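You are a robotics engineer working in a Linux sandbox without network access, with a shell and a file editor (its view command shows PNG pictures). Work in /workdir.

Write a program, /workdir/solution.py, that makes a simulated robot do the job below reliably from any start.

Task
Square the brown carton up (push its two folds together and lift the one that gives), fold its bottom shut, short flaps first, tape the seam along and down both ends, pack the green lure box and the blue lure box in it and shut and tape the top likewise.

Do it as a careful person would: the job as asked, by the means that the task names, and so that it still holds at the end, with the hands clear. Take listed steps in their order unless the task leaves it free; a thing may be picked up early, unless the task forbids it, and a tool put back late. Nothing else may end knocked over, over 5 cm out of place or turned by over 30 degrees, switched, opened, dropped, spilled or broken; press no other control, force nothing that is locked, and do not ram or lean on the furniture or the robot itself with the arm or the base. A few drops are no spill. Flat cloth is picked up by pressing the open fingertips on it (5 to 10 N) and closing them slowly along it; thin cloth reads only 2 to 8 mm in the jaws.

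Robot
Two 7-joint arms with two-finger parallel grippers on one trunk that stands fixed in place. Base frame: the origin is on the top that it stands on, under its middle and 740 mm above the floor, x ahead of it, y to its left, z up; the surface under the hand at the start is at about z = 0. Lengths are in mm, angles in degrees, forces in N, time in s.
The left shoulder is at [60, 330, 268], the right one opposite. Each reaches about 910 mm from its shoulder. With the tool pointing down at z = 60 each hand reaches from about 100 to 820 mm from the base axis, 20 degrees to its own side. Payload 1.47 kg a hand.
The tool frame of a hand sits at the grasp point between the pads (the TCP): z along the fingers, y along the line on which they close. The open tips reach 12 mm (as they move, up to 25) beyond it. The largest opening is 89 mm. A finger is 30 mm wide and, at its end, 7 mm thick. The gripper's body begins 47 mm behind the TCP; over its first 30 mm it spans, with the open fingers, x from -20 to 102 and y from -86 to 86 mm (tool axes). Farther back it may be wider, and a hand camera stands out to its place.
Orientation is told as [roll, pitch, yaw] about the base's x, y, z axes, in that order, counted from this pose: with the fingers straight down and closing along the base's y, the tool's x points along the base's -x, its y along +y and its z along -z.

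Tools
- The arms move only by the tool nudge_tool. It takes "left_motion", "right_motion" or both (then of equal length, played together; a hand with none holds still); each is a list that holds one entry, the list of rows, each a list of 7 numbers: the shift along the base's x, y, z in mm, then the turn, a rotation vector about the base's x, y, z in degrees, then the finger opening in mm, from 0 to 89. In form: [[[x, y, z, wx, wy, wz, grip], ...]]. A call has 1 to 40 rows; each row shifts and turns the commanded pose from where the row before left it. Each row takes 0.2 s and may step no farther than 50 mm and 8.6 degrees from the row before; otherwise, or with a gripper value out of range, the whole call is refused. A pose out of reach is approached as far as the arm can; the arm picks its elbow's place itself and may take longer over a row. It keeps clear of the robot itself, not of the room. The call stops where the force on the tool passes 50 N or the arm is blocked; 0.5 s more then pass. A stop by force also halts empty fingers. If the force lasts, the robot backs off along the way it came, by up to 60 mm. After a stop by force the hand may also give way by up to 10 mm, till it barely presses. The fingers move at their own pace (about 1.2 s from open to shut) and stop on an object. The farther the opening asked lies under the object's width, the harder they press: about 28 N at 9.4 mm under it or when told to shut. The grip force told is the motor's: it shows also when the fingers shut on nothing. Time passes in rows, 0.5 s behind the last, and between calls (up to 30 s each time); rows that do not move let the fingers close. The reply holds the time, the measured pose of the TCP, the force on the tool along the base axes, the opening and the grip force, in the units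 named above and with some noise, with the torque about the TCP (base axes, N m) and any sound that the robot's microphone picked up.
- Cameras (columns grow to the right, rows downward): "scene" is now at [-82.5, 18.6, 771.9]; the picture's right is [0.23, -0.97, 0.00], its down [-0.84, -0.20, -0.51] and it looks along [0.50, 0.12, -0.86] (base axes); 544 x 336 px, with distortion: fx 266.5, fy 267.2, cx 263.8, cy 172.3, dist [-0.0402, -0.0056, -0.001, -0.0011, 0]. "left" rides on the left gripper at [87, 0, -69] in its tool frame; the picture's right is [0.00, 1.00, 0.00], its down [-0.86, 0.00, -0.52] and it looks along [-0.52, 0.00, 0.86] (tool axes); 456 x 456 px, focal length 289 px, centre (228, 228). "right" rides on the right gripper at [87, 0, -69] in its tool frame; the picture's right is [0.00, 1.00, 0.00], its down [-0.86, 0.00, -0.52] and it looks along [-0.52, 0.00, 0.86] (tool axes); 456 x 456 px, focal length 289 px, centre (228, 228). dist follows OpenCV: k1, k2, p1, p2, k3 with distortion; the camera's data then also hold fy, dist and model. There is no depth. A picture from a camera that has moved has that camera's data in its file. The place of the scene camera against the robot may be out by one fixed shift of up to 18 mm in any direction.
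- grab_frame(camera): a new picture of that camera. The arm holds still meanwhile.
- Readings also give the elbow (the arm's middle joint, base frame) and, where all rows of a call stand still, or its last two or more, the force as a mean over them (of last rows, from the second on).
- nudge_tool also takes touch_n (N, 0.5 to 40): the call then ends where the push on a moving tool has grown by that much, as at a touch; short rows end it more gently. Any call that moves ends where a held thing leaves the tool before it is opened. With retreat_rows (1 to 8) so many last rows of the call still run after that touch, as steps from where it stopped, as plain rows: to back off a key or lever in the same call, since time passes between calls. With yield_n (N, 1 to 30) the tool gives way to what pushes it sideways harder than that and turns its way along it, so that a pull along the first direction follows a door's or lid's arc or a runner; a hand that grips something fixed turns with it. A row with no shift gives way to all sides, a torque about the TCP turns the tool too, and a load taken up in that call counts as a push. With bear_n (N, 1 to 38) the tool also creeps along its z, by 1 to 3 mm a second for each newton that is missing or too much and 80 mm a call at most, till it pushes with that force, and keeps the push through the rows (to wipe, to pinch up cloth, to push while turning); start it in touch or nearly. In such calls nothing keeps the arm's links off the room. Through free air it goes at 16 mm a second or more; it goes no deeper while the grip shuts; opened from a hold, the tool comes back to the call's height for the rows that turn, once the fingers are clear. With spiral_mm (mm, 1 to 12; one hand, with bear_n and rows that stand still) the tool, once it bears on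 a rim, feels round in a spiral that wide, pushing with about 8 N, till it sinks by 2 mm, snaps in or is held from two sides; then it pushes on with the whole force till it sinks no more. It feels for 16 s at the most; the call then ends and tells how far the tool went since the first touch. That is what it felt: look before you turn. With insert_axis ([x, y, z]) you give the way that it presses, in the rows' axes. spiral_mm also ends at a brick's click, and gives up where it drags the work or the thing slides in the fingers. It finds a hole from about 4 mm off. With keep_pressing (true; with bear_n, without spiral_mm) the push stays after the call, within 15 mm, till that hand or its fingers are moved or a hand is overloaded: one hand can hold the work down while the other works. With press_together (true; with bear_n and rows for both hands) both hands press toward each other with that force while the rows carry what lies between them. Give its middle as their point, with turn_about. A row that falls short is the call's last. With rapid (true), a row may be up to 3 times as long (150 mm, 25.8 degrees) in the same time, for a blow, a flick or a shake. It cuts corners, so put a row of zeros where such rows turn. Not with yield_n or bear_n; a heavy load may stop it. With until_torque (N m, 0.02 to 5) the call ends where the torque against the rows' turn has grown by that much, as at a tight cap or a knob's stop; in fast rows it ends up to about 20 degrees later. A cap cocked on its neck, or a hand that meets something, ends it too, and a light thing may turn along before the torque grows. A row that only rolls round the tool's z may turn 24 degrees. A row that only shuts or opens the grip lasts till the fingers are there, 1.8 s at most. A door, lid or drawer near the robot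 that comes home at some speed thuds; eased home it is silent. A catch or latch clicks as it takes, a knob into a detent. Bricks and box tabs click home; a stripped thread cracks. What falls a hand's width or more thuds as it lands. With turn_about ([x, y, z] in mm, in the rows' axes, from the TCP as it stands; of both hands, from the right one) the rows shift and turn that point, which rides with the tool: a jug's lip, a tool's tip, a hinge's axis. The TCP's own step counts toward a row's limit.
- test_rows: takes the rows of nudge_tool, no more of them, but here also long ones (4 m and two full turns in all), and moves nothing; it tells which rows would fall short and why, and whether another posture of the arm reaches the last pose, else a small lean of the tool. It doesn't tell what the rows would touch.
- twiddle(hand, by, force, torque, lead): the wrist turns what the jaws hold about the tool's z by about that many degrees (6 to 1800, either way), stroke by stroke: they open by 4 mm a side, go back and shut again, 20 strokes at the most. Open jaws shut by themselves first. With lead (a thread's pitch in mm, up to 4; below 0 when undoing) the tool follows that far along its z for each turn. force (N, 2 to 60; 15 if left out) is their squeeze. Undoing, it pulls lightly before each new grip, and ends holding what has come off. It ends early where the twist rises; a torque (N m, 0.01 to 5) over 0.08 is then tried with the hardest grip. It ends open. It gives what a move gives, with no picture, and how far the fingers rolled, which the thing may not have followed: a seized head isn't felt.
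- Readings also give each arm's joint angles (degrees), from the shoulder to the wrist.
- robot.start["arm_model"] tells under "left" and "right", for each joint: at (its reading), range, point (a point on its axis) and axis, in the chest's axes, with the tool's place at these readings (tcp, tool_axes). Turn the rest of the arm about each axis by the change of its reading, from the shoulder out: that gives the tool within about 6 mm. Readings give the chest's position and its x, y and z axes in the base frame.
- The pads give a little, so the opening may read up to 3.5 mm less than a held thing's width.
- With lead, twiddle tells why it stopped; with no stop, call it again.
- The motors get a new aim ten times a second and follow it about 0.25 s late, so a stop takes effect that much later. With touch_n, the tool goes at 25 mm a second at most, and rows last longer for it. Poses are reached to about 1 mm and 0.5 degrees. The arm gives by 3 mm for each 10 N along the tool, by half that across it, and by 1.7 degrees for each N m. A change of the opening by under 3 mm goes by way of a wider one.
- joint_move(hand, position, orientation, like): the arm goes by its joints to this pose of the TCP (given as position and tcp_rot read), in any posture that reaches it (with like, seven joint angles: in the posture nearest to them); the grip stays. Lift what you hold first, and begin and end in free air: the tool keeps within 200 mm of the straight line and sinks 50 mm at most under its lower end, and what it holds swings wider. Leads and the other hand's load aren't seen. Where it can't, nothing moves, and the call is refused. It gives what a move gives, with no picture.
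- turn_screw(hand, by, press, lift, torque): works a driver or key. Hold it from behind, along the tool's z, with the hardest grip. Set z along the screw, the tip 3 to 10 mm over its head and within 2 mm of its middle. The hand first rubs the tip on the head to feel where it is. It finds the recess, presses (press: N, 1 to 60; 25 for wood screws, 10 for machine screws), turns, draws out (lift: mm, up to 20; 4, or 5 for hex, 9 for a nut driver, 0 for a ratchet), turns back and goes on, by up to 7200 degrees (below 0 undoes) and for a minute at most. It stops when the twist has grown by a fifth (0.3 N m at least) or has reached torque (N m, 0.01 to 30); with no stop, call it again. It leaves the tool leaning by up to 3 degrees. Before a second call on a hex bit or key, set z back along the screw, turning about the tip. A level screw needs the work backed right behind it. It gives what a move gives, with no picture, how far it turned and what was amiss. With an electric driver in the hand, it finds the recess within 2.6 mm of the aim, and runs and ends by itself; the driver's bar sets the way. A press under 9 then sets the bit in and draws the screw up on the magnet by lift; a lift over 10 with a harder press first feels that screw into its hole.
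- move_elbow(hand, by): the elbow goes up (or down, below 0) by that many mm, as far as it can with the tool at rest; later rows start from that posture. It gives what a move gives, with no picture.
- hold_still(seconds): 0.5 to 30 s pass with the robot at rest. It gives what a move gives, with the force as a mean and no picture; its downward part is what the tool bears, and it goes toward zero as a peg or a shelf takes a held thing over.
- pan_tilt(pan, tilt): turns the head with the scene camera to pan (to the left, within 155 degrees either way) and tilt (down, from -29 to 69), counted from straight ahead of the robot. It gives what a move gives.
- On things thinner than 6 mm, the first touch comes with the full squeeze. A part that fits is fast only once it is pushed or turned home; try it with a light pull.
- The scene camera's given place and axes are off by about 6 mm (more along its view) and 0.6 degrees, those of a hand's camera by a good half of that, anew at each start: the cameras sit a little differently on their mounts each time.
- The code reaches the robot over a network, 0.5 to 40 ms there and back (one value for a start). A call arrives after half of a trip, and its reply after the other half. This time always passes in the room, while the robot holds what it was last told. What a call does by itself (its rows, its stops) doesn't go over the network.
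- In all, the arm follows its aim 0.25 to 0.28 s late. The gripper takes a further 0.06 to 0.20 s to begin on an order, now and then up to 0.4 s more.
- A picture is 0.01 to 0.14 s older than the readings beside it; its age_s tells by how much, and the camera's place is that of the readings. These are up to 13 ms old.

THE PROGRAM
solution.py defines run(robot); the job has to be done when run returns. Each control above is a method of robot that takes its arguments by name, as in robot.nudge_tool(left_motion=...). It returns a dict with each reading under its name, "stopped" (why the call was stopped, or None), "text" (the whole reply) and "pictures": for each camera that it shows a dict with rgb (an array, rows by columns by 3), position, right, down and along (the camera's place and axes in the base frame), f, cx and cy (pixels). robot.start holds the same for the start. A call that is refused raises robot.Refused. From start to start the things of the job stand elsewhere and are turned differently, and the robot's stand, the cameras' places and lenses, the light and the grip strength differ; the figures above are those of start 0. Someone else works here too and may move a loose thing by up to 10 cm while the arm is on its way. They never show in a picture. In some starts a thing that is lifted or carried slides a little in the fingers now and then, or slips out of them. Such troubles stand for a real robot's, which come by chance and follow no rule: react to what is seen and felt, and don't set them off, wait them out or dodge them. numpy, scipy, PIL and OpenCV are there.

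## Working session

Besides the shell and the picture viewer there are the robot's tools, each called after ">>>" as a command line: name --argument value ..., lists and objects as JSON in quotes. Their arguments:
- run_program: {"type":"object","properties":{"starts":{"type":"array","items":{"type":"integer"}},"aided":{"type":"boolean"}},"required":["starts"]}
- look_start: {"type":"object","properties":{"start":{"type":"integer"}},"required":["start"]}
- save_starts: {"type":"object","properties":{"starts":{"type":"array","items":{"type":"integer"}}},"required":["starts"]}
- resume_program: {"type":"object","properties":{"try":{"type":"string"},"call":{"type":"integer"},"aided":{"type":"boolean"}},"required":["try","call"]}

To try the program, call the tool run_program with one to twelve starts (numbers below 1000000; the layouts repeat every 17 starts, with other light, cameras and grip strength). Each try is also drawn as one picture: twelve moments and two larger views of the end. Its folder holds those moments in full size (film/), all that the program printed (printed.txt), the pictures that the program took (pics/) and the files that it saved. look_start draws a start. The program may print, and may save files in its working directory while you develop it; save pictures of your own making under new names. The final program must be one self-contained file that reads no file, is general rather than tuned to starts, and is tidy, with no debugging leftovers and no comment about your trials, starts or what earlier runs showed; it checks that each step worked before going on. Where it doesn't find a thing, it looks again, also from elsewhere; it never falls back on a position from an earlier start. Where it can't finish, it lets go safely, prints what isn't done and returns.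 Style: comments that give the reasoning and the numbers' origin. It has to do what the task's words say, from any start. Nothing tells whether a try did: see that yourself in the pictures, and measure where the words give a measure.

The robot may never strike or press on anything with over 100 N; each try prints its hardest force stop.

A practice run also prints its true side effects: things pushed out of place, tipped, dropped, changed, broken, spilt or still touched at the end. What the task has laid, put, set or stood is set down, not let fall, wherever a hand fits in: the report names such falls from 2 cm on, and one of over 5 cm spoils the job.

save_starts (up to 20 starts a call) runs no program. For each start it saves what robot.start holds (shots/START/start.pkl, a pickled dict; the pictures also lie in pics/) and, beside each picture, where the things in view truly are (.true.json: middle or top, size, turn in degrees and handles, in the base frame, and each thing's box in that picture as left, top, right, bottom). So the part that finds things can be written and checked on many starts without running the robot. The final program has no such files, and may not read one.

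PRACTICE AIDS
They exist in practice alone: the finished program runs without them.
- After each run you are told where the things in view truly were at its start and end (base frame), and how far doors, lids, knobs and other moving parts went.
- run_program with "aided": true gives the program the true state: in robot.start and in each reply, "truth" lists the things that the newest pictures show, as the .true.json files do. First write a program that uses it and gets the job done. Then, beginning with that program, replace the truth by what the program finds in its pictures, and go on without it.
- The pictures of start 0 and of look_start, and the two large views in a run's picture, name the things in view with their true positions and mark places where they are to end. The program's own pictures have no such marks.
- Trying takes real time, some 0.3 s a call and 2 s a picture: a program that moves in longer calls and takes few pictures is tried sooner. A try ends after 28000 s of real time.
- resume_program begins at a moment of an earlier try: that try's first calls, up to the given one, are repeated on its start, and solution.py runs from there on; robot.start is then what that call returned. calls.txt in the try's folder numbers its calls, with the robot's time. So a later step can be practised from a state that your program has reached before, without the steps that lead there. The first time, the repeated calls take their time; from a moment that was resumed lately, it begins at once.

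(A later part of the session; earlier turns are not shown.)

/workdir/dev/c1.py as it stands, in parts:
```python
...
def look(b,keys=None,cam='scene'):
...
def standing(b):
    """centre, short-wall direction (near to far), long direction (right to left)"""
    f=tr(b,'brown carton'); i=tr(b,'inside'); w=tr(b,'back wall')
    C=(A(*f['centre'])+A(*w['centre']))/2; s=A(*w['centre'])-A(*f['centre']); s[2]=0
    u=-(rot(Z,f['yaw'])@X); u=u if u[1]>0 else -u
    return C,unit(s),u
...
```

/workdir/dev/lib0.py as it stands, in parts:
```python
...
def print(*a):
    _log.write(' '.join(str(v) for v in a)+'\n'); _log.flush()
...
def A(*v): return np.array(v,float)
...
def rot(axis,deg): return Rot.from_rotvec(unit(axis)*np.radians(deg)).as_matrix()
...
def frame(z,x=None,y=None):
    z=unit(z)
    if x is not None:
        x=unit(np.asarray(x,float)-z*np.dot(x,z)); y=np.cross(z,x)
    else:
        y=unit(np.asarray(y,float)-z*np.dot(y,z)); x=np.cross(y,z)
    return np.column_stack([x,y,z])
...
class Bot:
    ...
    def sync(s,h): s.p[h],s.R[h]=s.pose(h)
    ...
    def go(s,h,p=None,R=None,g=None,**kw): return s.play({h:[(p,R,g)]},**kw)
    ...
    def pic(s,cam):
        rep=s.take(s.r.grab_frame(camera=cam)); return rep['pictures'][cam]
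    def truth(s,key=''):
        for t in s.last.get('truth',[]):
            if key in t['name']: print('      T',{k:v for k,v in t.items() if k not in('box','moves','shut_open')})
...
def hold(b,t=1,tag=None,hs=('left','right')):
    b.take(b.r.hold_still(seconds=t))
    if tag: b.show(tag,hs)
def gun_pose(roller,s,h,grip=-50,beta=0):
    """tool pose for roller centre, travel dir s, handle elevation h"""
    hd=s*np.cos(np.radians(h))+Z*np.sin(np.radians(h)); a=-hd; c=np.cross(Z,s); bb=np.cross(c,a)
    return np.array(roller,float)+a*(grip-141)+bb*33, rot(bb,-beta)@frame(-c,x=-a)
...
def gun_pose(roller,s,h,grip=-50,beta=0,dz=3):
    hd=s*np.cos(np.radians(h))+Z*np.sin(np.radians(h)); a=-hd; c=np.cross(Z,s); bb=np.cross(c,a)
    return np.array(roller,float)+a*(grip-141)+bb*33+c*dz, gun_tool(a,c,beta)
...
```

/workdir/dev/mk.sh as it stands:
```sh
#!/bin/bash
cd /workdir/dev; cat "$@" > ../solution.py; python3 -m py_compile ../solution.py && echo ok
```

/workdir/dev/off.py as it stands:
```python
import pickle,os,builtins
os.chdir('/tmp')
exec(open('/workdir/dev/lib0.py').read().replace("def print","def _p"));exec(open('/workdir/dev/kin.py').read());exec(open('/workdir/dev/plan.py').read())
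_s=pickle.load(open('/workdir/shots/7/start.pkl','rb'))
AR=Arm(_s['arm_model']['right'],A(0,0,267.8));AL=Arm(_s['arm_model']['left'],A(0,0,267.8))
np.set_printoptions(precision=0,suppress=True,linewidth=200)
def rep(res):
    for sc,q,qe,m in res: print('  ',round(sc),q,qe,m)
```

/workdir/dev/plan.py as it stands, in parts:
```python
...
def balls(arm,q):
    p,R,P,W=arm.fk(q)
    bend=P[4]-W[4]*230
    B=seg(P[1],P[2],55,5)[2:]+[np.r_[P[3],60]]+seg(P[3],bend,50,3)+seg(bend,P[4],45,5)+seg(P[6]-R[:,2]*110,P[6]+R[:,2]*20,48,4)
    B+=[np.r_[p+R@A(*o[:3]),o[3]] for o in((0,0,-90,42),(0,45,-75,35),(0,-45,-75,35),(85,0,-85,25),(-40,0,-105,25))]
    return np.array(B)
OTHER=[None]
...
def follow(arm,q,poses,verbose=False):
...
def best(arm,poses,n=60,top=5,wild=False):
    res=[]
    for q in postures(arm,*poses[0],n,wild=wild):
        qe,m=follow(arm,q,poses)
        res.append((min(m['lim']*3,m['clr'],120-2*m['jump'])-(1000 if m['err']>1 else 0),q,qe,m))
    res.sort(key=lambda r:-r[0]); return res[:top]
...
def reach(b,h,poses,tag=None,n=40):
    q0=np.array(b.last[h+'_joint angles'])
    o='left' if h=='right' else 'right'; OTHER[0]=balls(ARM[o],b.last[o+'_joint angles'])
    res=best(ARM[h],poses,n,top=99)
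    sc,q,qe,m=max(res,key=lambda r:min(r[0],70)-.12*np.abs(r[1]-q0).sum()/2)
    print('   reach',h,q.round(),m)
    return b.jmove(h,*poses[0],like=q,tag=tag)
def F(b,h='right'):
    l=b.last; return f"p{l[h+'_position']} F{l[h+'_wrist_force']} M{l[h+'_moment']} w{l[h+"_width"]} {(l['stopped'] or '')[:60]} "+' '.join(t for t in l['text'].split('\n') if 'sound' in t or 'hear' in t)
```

```bash
cd /workdir/dev; W=400 ./pr; ./last 4 .65 '' 8; tail -3 $(ls -d /workdir/runs/* | tail -1)/calls.txt
```

```text
/workdir/runs/036_start12
   reach left [ 45. -44.  -2. 142.   7.  74. 131.] {'lim': 28, 'clr': 137, 'why': 'basket', 'err': 0.1, 'jump': 6}
   reach right [ -9. -58.  15. 145.  24.  92.  90.] {'lim': 19, 'clr': 94, 'why': 'base', 'err': 0.1, 'jump': 5}
      T 176.6 bbf:-1.2 bw:91.1@[334,-56,119] fbf:1.3 lbf:85.8 rbf:84.6
   reach right [ 14.  -4.  22. 107.  10.  88.  35.] {'lim': 48, 'clr': 15, 'why': 'other', 'err': 0.0, 'jump': 5}
   reach left [ 66. -20.  17. 124.  -9.  73. -97.] {'lim': 45, 'clr': 29, 'why': 'other', 'err': 0.0, 'jump': 5}
30 [-8.0, 0.3, 0.5] [8.7, 0.3, 0.5]
      T 189.6 bbf:22.2 bw:90.3@[333,-57,119] fbf:25.7 lbf:85.8 rbf:84.6
78 [-4.9, -0.5, 3.2] [3.6, -1.0, 3.8]
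      T 192.0 bbf:74.1 bw:90.0@[334,-56,119] fbf:74.3 lbf:88.7 rbf:88.7
35 [0.5, 0.2, -0.2] [0.1, 0.8, 0.9]
      T 197.7 bbf:40.7 bw:90.2@[334,-57,119] fbf:40.8 lbf:86.1 rbf:86.1
      T 201.0 bbf:40.7 bw:90.2@[334,-57,119] fbf:40.8 lbf:86.1 rbf:86.1
   reach left [  7.  12.  66. 104. -12.  71. 165.] {'lim': 4, 'clr': 14, 'why': 'other', 'err': 0.1, 'jump': 4}
[over] t=207.5 
     left [256.0, -134.9, 264.3] [0.1, 0.0, -91.2] F [-0.9, 0.2, 0.0] M [-0.03, 0.0, 0.02] w 59.7 0.1 q [5, 12, 67, 104, -12, 71, 165]
   !! stopped in row 15 (left hand): the held thing left the tool; the commanded pose is now the measured  []
p[256.0, -136.4, 200.3] F[0.4, 2.3, 6.9] M[0.09, 0.01, -0.02] w41.3 stopped in row 15 (left hand): the held thing left the tool; 
      T 212.7 bbf:76.8 bw:90.2@[334,-57,119] fbf:77.0 lbf:88.9 rbf:88.9
p[257.3, -136.8, 190.0] F[-0.7, 1.7, 7.9] M[0.1, 0.05, -0.09] w39.6 stopped in row 7 (left hand): the force on the tool changed  
      T 214.7 bbf:87.0 bw:90.2@[335,-57,119] fbf:87.7 lbf:89.5 rbf:89.5
   reach right [ -75.  -41.  -47.  170.    9.   57. -117.] {'lim': 7, 'clr': 5, 'why': 'gun', 'err': 0.3, 'jump': 14}
[gun] t=218.7 
     right [88.5, -543.3, 118.5] [-0.1, 40.1, -179.0] F [-0.9, 0.1, -0.5] M [0.03, 0.01, 0.01] w 54.8 0.1 q [-74, -42, -48, 169, 8, 57, -116]
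[grip] t=222.0 
     right [127.6, -542.6, 31.4] [0.1, 40.1, -179.0] F [-1.5, 0.0, -0.3] M [0.03, 0.08, -0.07] w 22.0 26.4 q [-40, -26, -72, 174, 26, 30, -132]
[lift] t=224.5 
     right [187.0, -482.6, 251.8] [0.2, 39.5, -178.9] F [-0.7, -0.1, -4.9] M [-0.1, 0.31, -0.03] w 22.0 27.1 q [-73, -78, -19, 170, 20, 80, -81]
101 224.5 s nudge_tool
102 224.5 s grab_frame
103 224.5 s grab_frame
```

View /workdir/v/a.png

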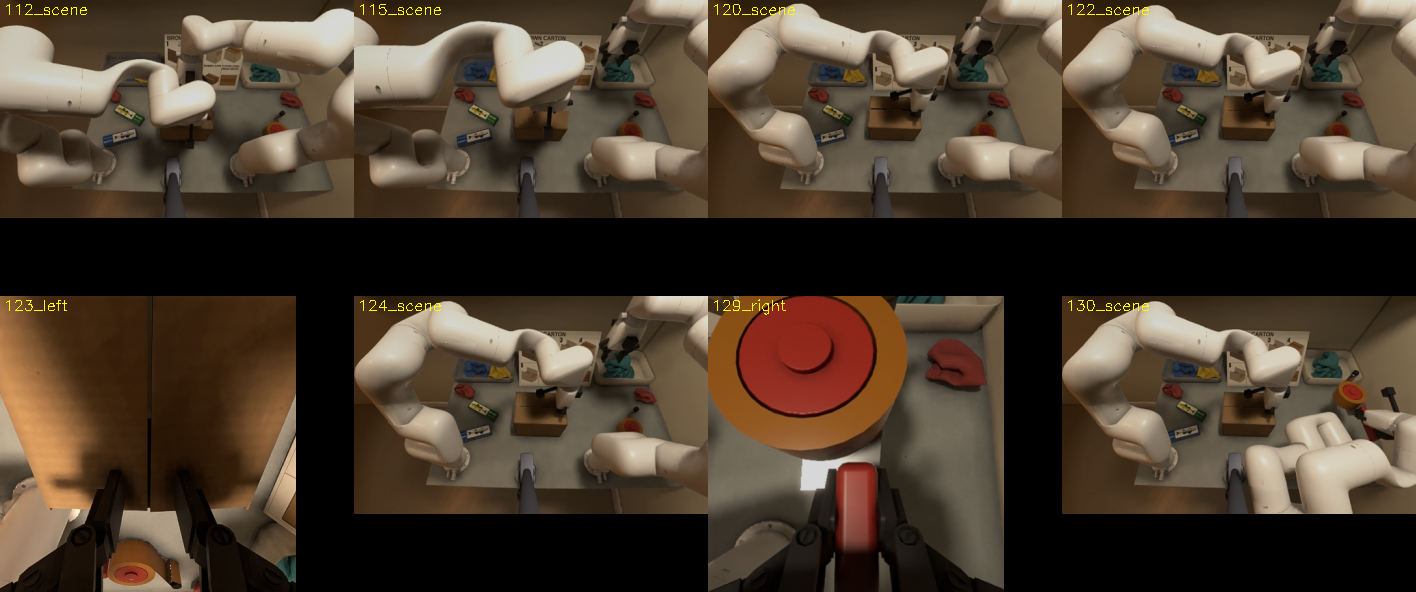

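```bash
cd /workdir/dev; cat >> c1.py <<'E'
def tape_way(C,s,top,tail=55,rho=15,hs=(90,90,60,55),beta=46):
    """roller centre and handle elevation along the strip"""
    e0=C*A(1,1,0)-s*114+Z*top; e1=e0+s*228; W=[(e0-s*rho-Z*tail,hs[0])]
    W+=[(e0+rho*(-s*np.cos(t)+Z*np.sin(t)),hs[0]) for t in np.radians([0,30,60,90])]
    W+=[(e0+Z*rho+s*60,hs[1]),(e0+Z*rho+s*150,hs[2])]
    W+=[(e1+rho*(s*np.sin(t)+Z*np.cos(t)),hs[3]) for t in np.radians([0,30,60,90])]+[(e1+s*rho-Z*tail,hs[3])]
    return W
def gun_balls(roller,s,h):
    hd=s*np.cos(np.radians(h))+Z*np.sin(np.radians(h)); a=-hd; c=np.cross(Z,s); bb=np.cross(c,a)
    return np.array([np.r_[roller+a*(x-141)+bb*(y+50),r] for x,y,r in((141,-50,28),(100,-30,35),(34,10,62),(-30,-17,20),(-70,-17,20),(-110,-17,20),(-145,-17,20))])
def gap(B,O): return (np.linalg.norm(B[:,None,:3]-O[None,:,:3],axis=2)-B[:,None,3]-O[None,:,3]).min()
E
cat > t.py <<'E'
exec(open('/workdir/dev/off.py').read());exec(open('/workdir/dev/c1.py').read())
for C,yaw,top in((A(257,-55,0),270,165),(A(310,-100,0),270,165),(A(310,-100,0),250,165),(A(310,-60,0),230,165),(A(310,-100,0),250,87)):
    s=rot(Z,yaw)@X; W=tape_way(C,s,top); P=[gun_pose(r,s,h,beta=46) for r,h in W]
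    print(C,yaw,top); OTHER[0]=None
    res=best(AR,P,n=30,top=2); rep(res)
    q=res[0][1]; Bs=[]
    for k in range(6):
        q,_=follow(AR,q,[P[k]]); Bs.append(np.vstack([balls(AR,q),gun_balls(W[k][0],s,W[k][1])]))
    OTHER[0]=np.vstack(Bs)
    for cam in(1,-1):
        R=frame(-Z,x=s*cam); p=C+s*90+Z*(top+20)
        rep(best(AL,[(p,R),(p+Z*60-np.cross(Z,s)*80,R)],n=40,top=2))
E
time python3 t.py
```

```text
[257. -55.   0.] 270 165
   106 [ 42.  21.   9.  83.  30. 104.  51.] [ 17. -15. -22. 130.  18. 113. -17.] {'lim': 51, 'clr': 153, 'why': 'base', 'err': 0.1, 'jump': 7}
   104 [ 29.  23.  26.  84.  26. 102.  54.] [ -1. -14.  -6. 129.  20. 114. -21.] {'lim': 52, 'clr': 153, 'why': 'base', 'err': 0.1, 'jump': 8}
   -37 [ 31.  14.  39. 111. -10.  59. -15.] [ 33.   4.  44. 110.  -3.  67. -11.] {'lim': 70, 'clr': -37, 'why': 'other', 'err': 0.0, 'jump': 3}
   -37 [ 67.  11.   1. 111.  -0.  58. -22.] [ 72.   3.   4. 110.  -0.  66. -14.] {'lim': 70, 'clr': -37, 'why': 'other', 'err': 0.2, 'jump': 2}
   -37 [ 38.  12.  32. 111.  -8.  59. 163.] [ 41.   4.  36. 110.  -2.  66. 168.] {'lim': 7, 'clr': -37, 'why': 'other', 'err': 0.0, 'jump': 2}
   -37 [ 85.  11. -18. 111.   4.  58. 155.] [ 91.   3. -15. 110.   1.  66. 165.] {'lim': 10, 'clr': -37, 'why': 'other', 'err': 0.0, 'jump': 3}
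[ 310. -100.    0.] 270 165
   106 [ 56.  24. -19.  79.  35. 113.  39.] [ 34.  -3. -46. 117.  16. 116. -25.] {'lim': 53, 'clr': 142, 'why': 'leaflet', 'err': 0.1, 'jump': 7}
   106 [ 72.  28. -43.  78.  42. 118.  34.] [ 66. -10. -75. 118.  13. 114. -18.] {'lim': 50, 'clr': 142, 'why': 'leaflet', 'err': 0.1, 'jump': 7}
   -49 [ 35.  27.  36.  94. -17.  65. -15.] [ 37.  18.  41.  96. -12.  71. -10.] {'lim': 85, 'clr': -49, 'why': 'other', 'err': 0.0, 'jump': 2}
   -49 [ 59.  23.   7.  95.  -3.  63. -24.] [ 64.  14.   9.  96.  -2.  70. -16.] {'lim': 85, 'clr': -49, 'why': 'other', 'err': 0.0, 'jump': 2}
   -49 [ 48.  24.  20.  94.  -9.  63. 160.] [ 52.  15.  23.  96.  -6.  70. 166.] {'lim': 9, 'clr': -49, 'why': 'other', 'err': 0.0, 'jump': 2}
   -49 [ 81.  24. -20.  94.   9.  63. 149.] [ 88.  15. -18.  96.   5.  70. 158.] {'lim': 17, 'clr': -49, 'why': 'other', 'err': 0.0, 'jump': 2}
[ 310. -100.    0.] 250 165
   104 [ 19.  21.  18.  85.  30. 100.  56.] [ -6. -24. -16. 138.  21. 112. -13.] {'lim': 43, 'clr': 109, 'why': 'leaflet', 'err': 0.1, 'jump': 8}
   104 [ 54.  22. -26.  84.  42. 107.  48.] [ 37. -40. -51. 139.  12. 104.   8.] {'lim': 42, 'clr': 109, 'why': 'leaflet', 'err': 0.1, 'jump': 8}
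   -8 [ 33.  24.  40.  99. -17.  63. -32.] [ 31.   9.  45. 106.  -7.  68. -31.] {'lim': 75, 'clr': -8, 'why': 'other', 'err': 0.0, 'jump': 4}
   -8 [ 89.  21. -26.  99.  10.  62. -50.] [ 97.   7. -25. 106.   3.  67. -39.] {'lim': 75, 'clr': -8, 'why': 'other', 'err': 0.0, 'jump': 4}
   -8 [ 45.  21.  25.  99. -10.  62. 143.] [ 46.   8.  29. 106.  -4.  67. 146.] {'lim': 29, 'clr': -8, 'why': 'other', 'err': 0.1, 'jump': 3}
   -8 [ 81.  20. -16.  99.   6.  62. 133.] [ 87.   7. -15. 106.   2.  67. 142.] {'lim': 33, 'clr': -8, 'why': 'other', 'err': 0.0, 'jump': 3}
[310. -60.   0.] 230 165
   15 [18. 19. 15. 90. 37. 88. 66.] [ -2. -61. -20. 161.  30. 105.  18.] {'lim': 20, 'clr': 15, 'why': 'base', 'err': 0.1, 'jump': 9}
   15 [ 53.  20. -29.  88.  49.  96.  59.] [ 27. -77. -40. 163.  15.  93.  43.] {'lim': 18, 'clr': 15, 'why': 'base', 'err': 0.2, 'jump': 9}
   55 [ 14.  14.  57. 115. -13.  59. -53.] [ 10. -17.  57. 123.  15.  67. -70.] {'lim': 58, 'clr': 55, 'why': 'other', 'err': 0.1, 'jump': 8}
   52 [ 28.  10.  41. 115.  -8.  58. -57.] [ 27. -12.  42. 123.   9.  66. -65.] {'lim': 58, 'clr': 52, 'why': 'other', 'err': 0.0, 'jump': 6}
   33 [ 34.   9.  35. 115.  -6.  58. 122.] [ 34. -11.  36. 123.   7.  66. 117.] {'lim': 53, 'clr': 33, 'why': 'other', 'err': 0.1, 'jump': 5}
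   33 [ 82.   8. -15. 115.   2.  57. 116.] [ 85.  -9. -12. 123.  -2.  65. 124.] {'lim': 51, 'clr': 33, 'why': 'other', 'err': 0.0, 'jump': 4}
[ 310. -100.    0.] 250 87
   69 [19. 23. 18. 94. 29. 90. 51.] [ -8. -18. -14. 146.  21.  99. -20.] {'lim': 35, 'clr': 69, 'why': 'leaflet', 'err': 0.1, 'jump': 7}
   69 [ 51.  24. -20.  93.  40.  97.  43.] [ 32. -29. -52. 147.  12.  94.  -6.] {'lim': 34, 'clr': 69, 'why': 'leaflet', 'err': 0.1, 'jump': 8}
   29 [ 35.  30.  37. 104. -22.  53. -29.] [ 32.  15.  44. 114. -12.  56. -28.] {'lim': 67, 'clr': 29, 'why': 'other', 'err': 0.0, 'jump': 4}
   29 [ 90.  27. -26. 105.  15.  52. -53.] [100.  12. -28. 114.   7.  55. -41.] {'lim': 67, 'clr': 29, 'why': 'other', 'err': 0.2, 'jump': 4}
   29 [ 51.  26.  18. 105. -10.  51. 144.] [ 52.  12.  23. 114.  -5.  55. 147.] {'lim': 28, 'clr': 29, 'why': 'other', 'err': 0.1, 'jump': 4}
   29 [ 80.  25. -15. 105.   8.  51. 131.] [ 88.  11. -15. 114.   3.  55. 141.] {'lim': 34, 'clr': 29, 'why': 'other', 'err': 0.0, 'jump': 4}
real	0m5.945s
user	0m6.005s
sys	0m0.096s
```

```bash
cd /workdir/dev; cat > e18.py <<'E'
def run(robot):
    b=Bot(robot); K='bw fbf bbf'
    b.pic('scene');C,s,u=standing(b);top=165
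    R=frame(-Z,x=u); P=C+u*85+Z*45.3
    b.go('left',b.p['left']+Z*65,g=41,step=10);b.sync('left');b.go('left',P+Z*90,R,41);look(b,K)
    b.go('left',P+Z*35,step=8);b.go('left',P+Z*5,step=3,touch_n=12);print(F(b,'left'))
    s=-u; r0=C*A(1,1,0)+s*35+Z*(top+15)
    W=tape_way(C,s,top)
    reach(b,'right',[gun_pose(r0+Z*90+s*30,s,60,beta=46),gun_pose(r0,s,60,beta=46),gun_pose(W[-1][0],s,55,beta=46)],tag='up')
    b.go('right',*gun_pose(r0+Z*20,s,60,beta=46));hold(b,1);print(F(b));b.pic('right');b.truth('tape')
    b.go('right',b.p['right']-Z*35,step=3,touch_n=5);hold(b,1);print(F(b));print(b.last['text'][-300:])
    for k in range(3):
        b.go('right',b.p['right']+s*22,step=5);hold(b,1);print(F(b))
    b.pic('right');b.pic('left');b.pic('scene');b.truth('tape')
E
./mk.sh lib0.py kin.py plan.py c1.py e18.py
```

```text
ok
```

>>> resume_program --try "036_start12" --call 103 --aided true

```text
start 12: the program ran to its end; ended at 250 s after 21 calls; force stops 0; side effects: order carton back bottom is still touched; order carton front bottom is still touched; tape gun is still touched; picture: runs/037_start12/film.png
truly, at the start (base frame, mm): green lure box middle [311.0, 236.0, 16.0], turned -118.0 degrees; brown carton inside top [129.0, -136.0, 79.0], turned -67.0 degrees; blue lure box middle [183.0, 260.0, 16.0], turned 107.0 degrees; carton leaflet middle [584.0, -159.0, 133.0], turned -89.0 degrees; red sock middle [437.0, 363.0, 22.0]; teal t-shirt middle [626.0, -580.0, 39.0]; shirt basket middle [622.0, -576.0, 35.0], turned -90.0 degrees; yellow wiping cloth middle [581.0, 176.0, 22.0]; brown carton back top flap middle [297.0, -226.0, 11.0], turned to 0.0 degrees (shut 90.0, open 0.0); washing basket middle [622.0, 264.0,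 25.0], turned -90.0 degrees; blue wiping cloth middle [624.0, 318.0, 21.0]; brown carton back wall middle [222.0, -259.0, 11.0], turned to 178.0 degrees (shut 90.0, open 0.0); red sock middle [420.0, -670.0, 24.0]; red tape gun middle [177.0, -525.0, 29.0], turned 1.0 degrees; brown carton left top flap middle [220.0, -58.0, 8.0], turned to 0.0 degrees (shut 90.0, open 0.0); brown carton front top flap middle [237.0, -89.0, 2.0], turned to 0.0 degrees (shut 90.0, open 0.0)
truly, at the end (base frame, mm): brown carton middle [180.0, -54.0, 119.0], turned -91.0 degrees; green lure box middle [311.0, 236.0, 16.0], turned -118.0 degrees; brown carton inside top [257.0, -55.0, 156.0], turned -91.0 degrees; blue lure box middle [183.0, 260.0, 16.0], turned 107.0 degrees; brown carton left bottom flap middle [258.0, 18.0, 158.0], turned to 89.7 degrees (shut 90.0, open 0.0); brown carton left wall middle [259.0, 57.0, 119.0], turned to 89.7 degrees (shut 90.0, open 0.0); red tape gun middle [259.0, -183.0, 324.0], turned 83.0 degrees; brown carton front bottom flap middle [219.0, -54.0, 162.0], turned to 90.0 degrees (shut 90.0, open 0.0); brown carton back bottom flap middle [296.0, -56.0, 162.0], turned to 89.9 degrees (shut 90.0, open 0.0); brown carton back wall middle [334.0, -57.0, 119.0], turned to 90.3 degrees (shut 90.0, open 0.0); brown carton left top flap middle [259.0, 56.0, 42.0], turned to 0.3 degrees (shut 90.0, open 0.0); brown carton right bottom flap middle [256.0, -129.0, 158.0], turned to 89.7 degrees (shut 90.0, open 0.0); brown carton front top flap middle [181.0, -54.0, 38.0], turned to 0.7 degrees (shut 90.0, open 0.0); brown carton right wall middle [255.0, -167.0, 119.0], turned to 89.7 degrees (shut 90.0, open 0.0); brown carton right top flap middle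 [255.0, -167.0, 42.0], turned to -0.0 degrees (shut 90.0, open 0.0); carton leaflet middle [584.0, -159.0, 133.0], turned -89.0 degrees
truly, parts that move: brown carton back top flap turns from 90 (shut) to 0 (open) degrees: 0 at the start, 0 to 1.6 on the way, 1.4 at the end; brown carton back wall turns from 90 (shut) to 0 (open) degrees: 178 at the start, 90 to 178 on the way, 90.3 at the end; brown carton left top flap turns from 90 (shut) to 0 (open) degrees: 0 at the start, 0 to 0.3 on the way, 0.3 at the end; brown carton front top flap turns from 90 (shut) to 0 (open) degrees: 0 at the start, 0 to 1.3 on the way, 0.7 at the end; brown carton right bottom flap turns from 90 (shut) to 0 (open) degrees: -0.1 at the start, -0.1 to 146.8 on the way, 89.7 at the end; brown carton left bottom flap turns from 90 (shut) to 0 (open) degrees: -1.4 at the start, -1.4 to 149 on the way, 89.7 at the end; brown carton front bottom flap turns from 90 (shut) to 0 (open) degrees: 1.3 at the start, 1.3 to 90 on the way, 90 at the end; brown carton back bottom flap turns from 90 (shut) to 0 (open) degrees: -1.2 at the start, -1.2 to 89.9 on the way, 89.9 at the end
```

```bash
cd /workdir/dev; W=400 ./pr; ./last 2 1 '' 4; tail -3 $(ls -d /workdir/runs/* | tail -1)/calls.txt
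```

```text
/workdir/runs/037_start12
[off [-0.8  1.9 -4. ]] t=225.9 
     left [255.6, -135.2, 250.2] [0.1, -0.3, -90.6] F [0.0, 0.2, -0.5] M [-0.02, 0.01, 0.02] w 40.4 0.1 q [8, 11, 63, 106, -11, 68, 164]
      T 227.5 bbf:51.1 bw:90.4@[334,-57,119] fbf:51.4
p[260.2, 27.6, 188.4] F[0.2, 2.3, 8.1] M[0.03, 0.05, -0.01] w41.1 stopped in row 9 (left hand): the force on the tool changed  
   reach right [-54. -23.  43. 102.  38. 143. -11.] {'lim': 35, 'clr': 49, 'why': 'other', 'err': 0.1, 'jump': 4}
[up] t=234.4 
     right [258.2, -187.3, 452.6] [-38.3, -36.6, -155.6] F [-0.2, -0.6, -4.1] M [-0.25, 0.03, 0.04] w 21.9 26.9 q [-50, -22, 40, 102, 37, 142, -9]
p[258.0, -157.9, 381.3] F[0.2, 0.7, -4.0] M[-0.22, -0.02, -0.03] w21.9  
      T {'name': 'red tape gun', 'centre': [260.0, -117.0, 346.0], 'size': [307.0, 125.0, 58.0], 'yaw': 82.0, 'tilt': 87, 'foot_top_z': [180.0, 511.0], 'handles': [[254.0, -178.0, 418.0]]}
p[259.4, -157.9, 359.2] F[-0.1, -0.6, -0.1] M[-0.01, 0.0, -0.07] w21.9  
t_moment: [-0.01, 0.0, -0.07]
right_width: 21.9
right_grip_force: 26.8
right_joint angles: [-48.0, -25.3, 45.9, 118.2, 39.2, 128.6, -13.8]
right_elbow: [26.7, -235.9, 550.4]
chest position: [-0.0, 0.1, 267.8]
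chest axes: [[1.0, 0.0, 0.0], [0.0, 1.0, 0.0], [0.0, 0.0, 1.0]]
head pan, tilt: [0.0, 61.9]
p[258.4, -179.8, 359.5] F[-0.1, 0.2, 0.1] M[0.09, 0.05, 0.02] w21.9  
p[257.8, -201.7, 359.1] F[-0.2, 0.4, 0.5] M[0.11, 0.03, 0.01] w21.9  
p[257.2, -223.6, 359.2] F[-0.5, 0.0, -0.9] M[0.1, 0.01, 0.01] w21.9  
      T {'name': 'red tape gun', 'centre': [259.0, -183.0, 324.0], 'size': [307.0, 125.0, 58.0], 'yaw': 83.0, 'tilt': 87, 'foot_top_z': [159.0, 489.0], 'handles': [[253.0, -244.0, 396.0]]}
122 250.1 s grab_frame
123 250.1 s grab_frame
124 250.1 s grab_frame
```

View /workdir/v/a.png

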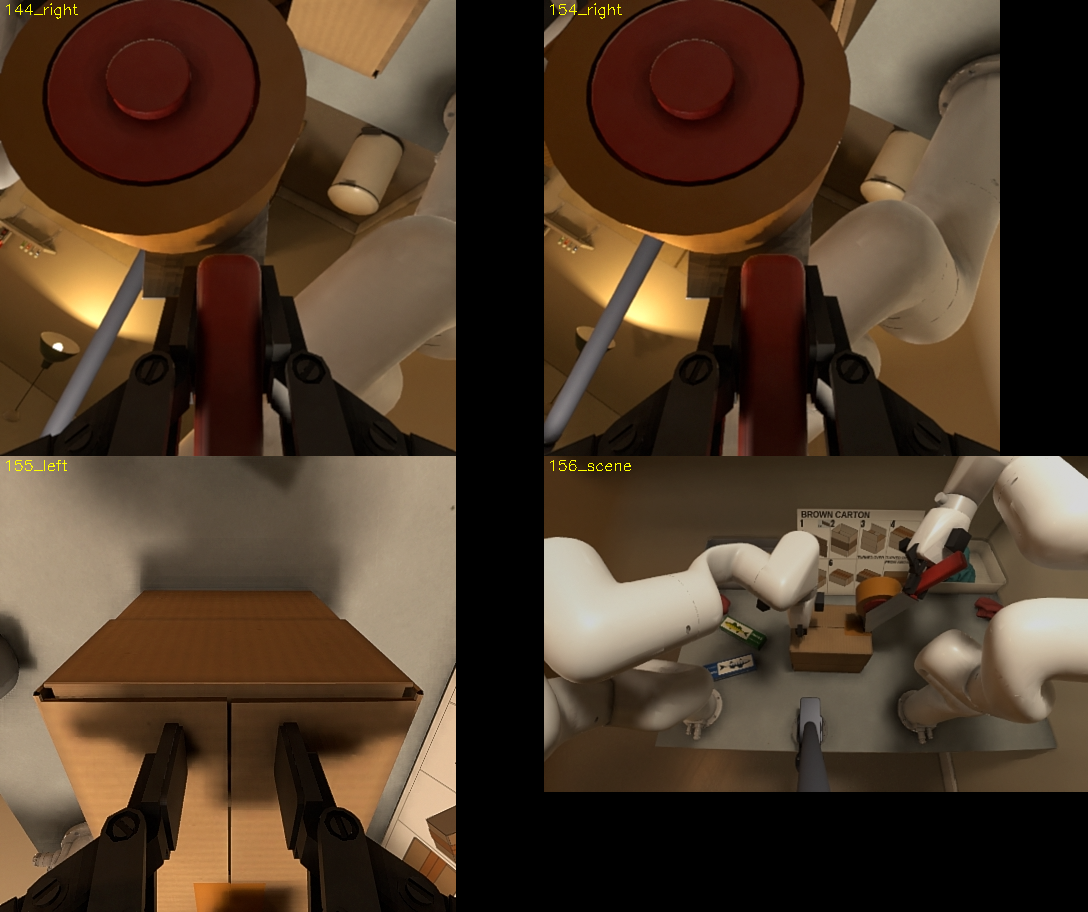

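```bash
cd /workdir/dev; cat > e19.py <<'E'
def run(robot):
    b=Bot(robot); K='bw fbf bbf'
    b.pic('scene');C,s,u=standing(b);top=165;s=-u
    p,R=gun_pose(A(0,0,0),s,60,beta=46); r=b.p['right']-p; print(r)
    e1=C*A(1,1,0)+s*114+Z*top; rho=r[2]-top
    def to(r,h,t=.5):
        b.go('right',*gun_pose(r,s,h,beta=46),step=4,turn=3);hold(b,t);print(r,h,F(b),b.last['left_wrist_force'])
    for t in np.radians([0,30,60,90]): to(e1+rho*(s*np.sin(t)+Z*np.cos(t)),60)
    for z in(15,30,50): to(e1+s*rho-Z*z,60)
    b.pic('scene');b.pic('right')
    to(e1+s*(rho+15)-Z*50,60);b.pic('scene')
    to(e1+s*(rho+40)-Z*50,60);b.pic('scene')
    to(e1+s*(rho+80)-Z*50,60);b.pic('scene');b.pic('right');look(b,K)
E
./mk.sh lib0.py kin.py plan.py c1.py e19.py
```

```text
ok
```

>>> resume_program --try "037_start12" --call 124 --aided true

```text
start 12: the program ran to its end; ended at 275 s after 28 calls; force stops 1, the hardest at 53 N; side effects: order carton back bottom is still touched; order carton front bottom is still touched; tape gun is still touched; picture: runs/038_start12/film.png
truly, at the start (base frame, mm): green lure box middle [311.0, 236.0, 16.0], turned -118.0 degrees; brown carton inside top [129.0, -136.0, 79.0], turned -67.0 degrees; blue lure box middle [183.0, 260.0, 16.0], turned 107.0 degrees; carton leaflet middle [584.0, -159.0, 133.0], turned -89.0 degrees; red sock middle [437.0, 363.0, 22.0]; teal t-shirt middle [626.0, -580.0, 39.0]; shirt basket middle [622.0, -576.0, 35.0], turned -90.0 degrees; yellow wiping cloth middle [581.0, 176.0, 22.0]; brown carton back top flap middle [297.0, -226.0, 11.0], turned to 0.0 degrees (shut 90.0, open 0.0); washing basket middle [622.0, 264.0, 25.0], turned -90.0 degrees; blue wiping cloth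 middle [624.0, 318.0, 21.0]; brown carton back wall middle [222.0, -259.0, 11.0], turned to 178.0 degrees (shut 90.0, open 0.0); red sock middle [420.0, -670.0, 24.0]; red tape gun middle [177.0, -525.0, 29.0], turned 1.0 degrees; brown carton left top flap middle [220.0, -58.0, 8.0], turned to 0.0 degrees (shut 90.0, open 0.0); brown carton front top flap middle [237.0, -89.0, 2.0], turned to 0.0 degrees (shut 90.0, open 0.0)
truly, at the end (base frame, mm): brown carton middle [178.0, -54.0, 119.0], turned -91.0 degrees; green lure box middle [311.0, 236.0, 16.0], turned -118.0 degrees; brown carton inside top [254.0, -55.0, 156.0], turned -91.0 degrees; blue lure box middle [183.0, 260.0, 16.0], turned 107.0 degrees; brown carton left bottom flap middle [256.0, 18.0, 158.0], turned to 89.7 degrees (shut 90.0, open 0.0); red tape gun middle [256.0, -289.0, 260.0], turned 80.0 degrees; brown carton back bottom flap middle [293.0, -57.0, 162.0], turned to 89.7 degrees (shut 90.0, open 0.0); brown carton front bottom flap middle [216.0, -55.0, 162.0], turned to 89.9 degrees (shut 90.0, open 0.0); brown carton back wall middle [331.0, -57.0, 119.0], turned to 90.3 degrees (shut 90.0, open 0.0); brown carton right bottom flap middle [253.0, -129.0, 158.0], turned to 89.7 degrees (shut 90.0, open 0.0); brown carton front top flap middle [179.0, -54.0, 38.0], turned to 1.6 degrees (shut 90.0, open 0.0); carton leaflet middle [584.0, -159.0, 133.0], turned -89.0 degrees; red sock middle [437.0, 363.0, 22.0]
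truly, parts that move: brown carton back top flap turns from 90 (shut) to 0 (open) degrees: 0 at the start, 0 to 0 on the way, 0 at the end; brown carton back wall turns from 90 (shut) to 0 (open) degrees: 178 at the start, 90.2 to 178 on the way, 90.3 at the end; brown carton left top flap turns from 90 (shut) to 0 (open) degrees: 0 at the start, 0 to 0 on the way, 0 at the end; brown carton front top flap turns from 90 (shut) to 0 (open) degrees: 0 at the start, 0 to 2.9 on the way, 1.6 at the end; brown carton right bottom flap turns from 90 (shut) to 0 (open) degrees: 89.6 at the start, 87.3 to 95.2 on the way, 89.7 at the end; brown carton back bottom flap turns from 90 (shut) to 0 (open) degrees: 88.6 at the start, 51.1 to 89.8 on the way, 89.7 at the end; brown carton front bottom flap turns from 90 (shut) to 0 (open) degrees: 88.9 at the start, 51.4 to 90 on the way, 89.9 at the end; brown carton left bottom flap turns from 90 (shut) to 0 (open) degrees: 89.6 at the start, 87.3 to 89.7 on the way, 89.7 at the end
```

```bash
cd /workdir/dev; W=400 ./pr; cat > crop <<'E'
#!/usr/bin/env python3
# crop x0 y0 x1 y1 scale cols pattern [n]
import sys,glob,cv2,numpy as np
x0,y0,x1,y1=map(int,sys.argv[1:5]);sc=float(sys.argv[5]);cols=int(sys.argv[6])
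d=sorted(glob.glob('/workdir/runs/*'))[-1]
fs=sorted(f for f in glob.glob(d+'/pics/*'+sys.argv[7]+'.png') if '/000_' not in f)[-int(sys.argv[8]) if len(sys.argv)>8 else 0:]
im=[cv2.putText(cv2.resize(cv2.imread(f)[y0:y1,x0:x1],None,fx=sc,fy=sc,interpolation=cv2.INTER_CUBIC),f.split('/')[-1][:-4],(3,12),0,.4,(0,255,255)) for f in fs]
while len(im)%cols: im.append(im[0]*0)
cv2.imwrite('/workdir/v/a.png',np.vstack([np.hstack(im[i:i+cols]) for i in range(0,len(im),cols)]))
E
chmod +x crop; ./crop 230 100 430 240 3 2 scene 4; tail -3 $(ls -d /workdir/runs/* | tail -1)/calls.txt
```

```text
/workdir/runs/038_start12
[ 255.7 -156.8  177.7]
[ 255.  -169.5  177.7] 60 p[256.2, -236.3, 358.8] F[0.7, 0.6, -4.4] M[-0.28, 0.04, -0.02] w21.9   [0.1, 0.0, 3.0]
[ 254.9 -175.8  176. ] 60 p[256.4, -242.4, 356.7] F[0.0, -0.4, -4.2] M[-0.24, 0.02, -0.01] w21.9   [0.7, 0.9, 3.8]
[ 254.8 -180.5  171.3] 60 p[256.5, -247.6, 352.2] F[0.1, 0.0, -2.5] M[-0.21, 0.0, -0.02] w21.9   [-0.4, 0.5, 3.2]
[ 254.8 -182.2  165. ] 60 p[256.0, -249.0, 346.2] F[-0.2, 0.2, -3.4] M[-0.23, 0.02, -0.03] w21.9   [-0.5, 0.2, 3.3]
[ 254.8 -182.2  150. ] 60 p[256.1, -248.8, 331.0] F[0.3, -0.8, -4.0] M[-0.24, -0.01, -0.01] w21.9   [-0.4, 0.9, 3.2]
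[ 254.8 -182.2  135. ] 60 p[257.3, -250.3, 320.7] F[-0.8, -5.2, 11.1] M[0.19, 0.32, 0.0] w21.9   [-0.5, 0.3, 3.3]
   !! stopped in row 5 (right hand): the force on the tool passed its limit at 53 N (the readings are from []
[ 254.8 -182.2  115. ] 60 p[262.0, -256.4, 314.2] F[0.1, -4.0, 4.0] M[-0.02, 0.16, 0.05] w21.9   [-0.2, -0.2, -0.1]
[ 254.5 -197.2  115. ] 60 p[259.6, -267.8, 306.9] F[1.5, -10.8, 36.0] M[2.2, 0.66, 0.12] w23.6   [0.4, 0.5, -0.3]
[ 254.1 -222.2  115. ] 60 p[255.5, -288.3, 295.5] F[-0.1, 0.1, -4.1] M[-0.21, 0.07, 0.01] w22.0   [-0.2, -0.3, 1.1]
[ 253.4 -262.2  115. ] 60 p[254.1, -328.2, 294.4] F[-0.7, 1.1, -3.4] M[-0.19, 0.01, 0.02] w22.0   [0.3, 0.6, 0.0]
      T 274.9 bbf:89.7 bw:90.3@[331,-57,119] fbf:89.9
150 274.9 s grab_frame
151 275.0 s grab_frame
152 275.0 s grab_frame
```

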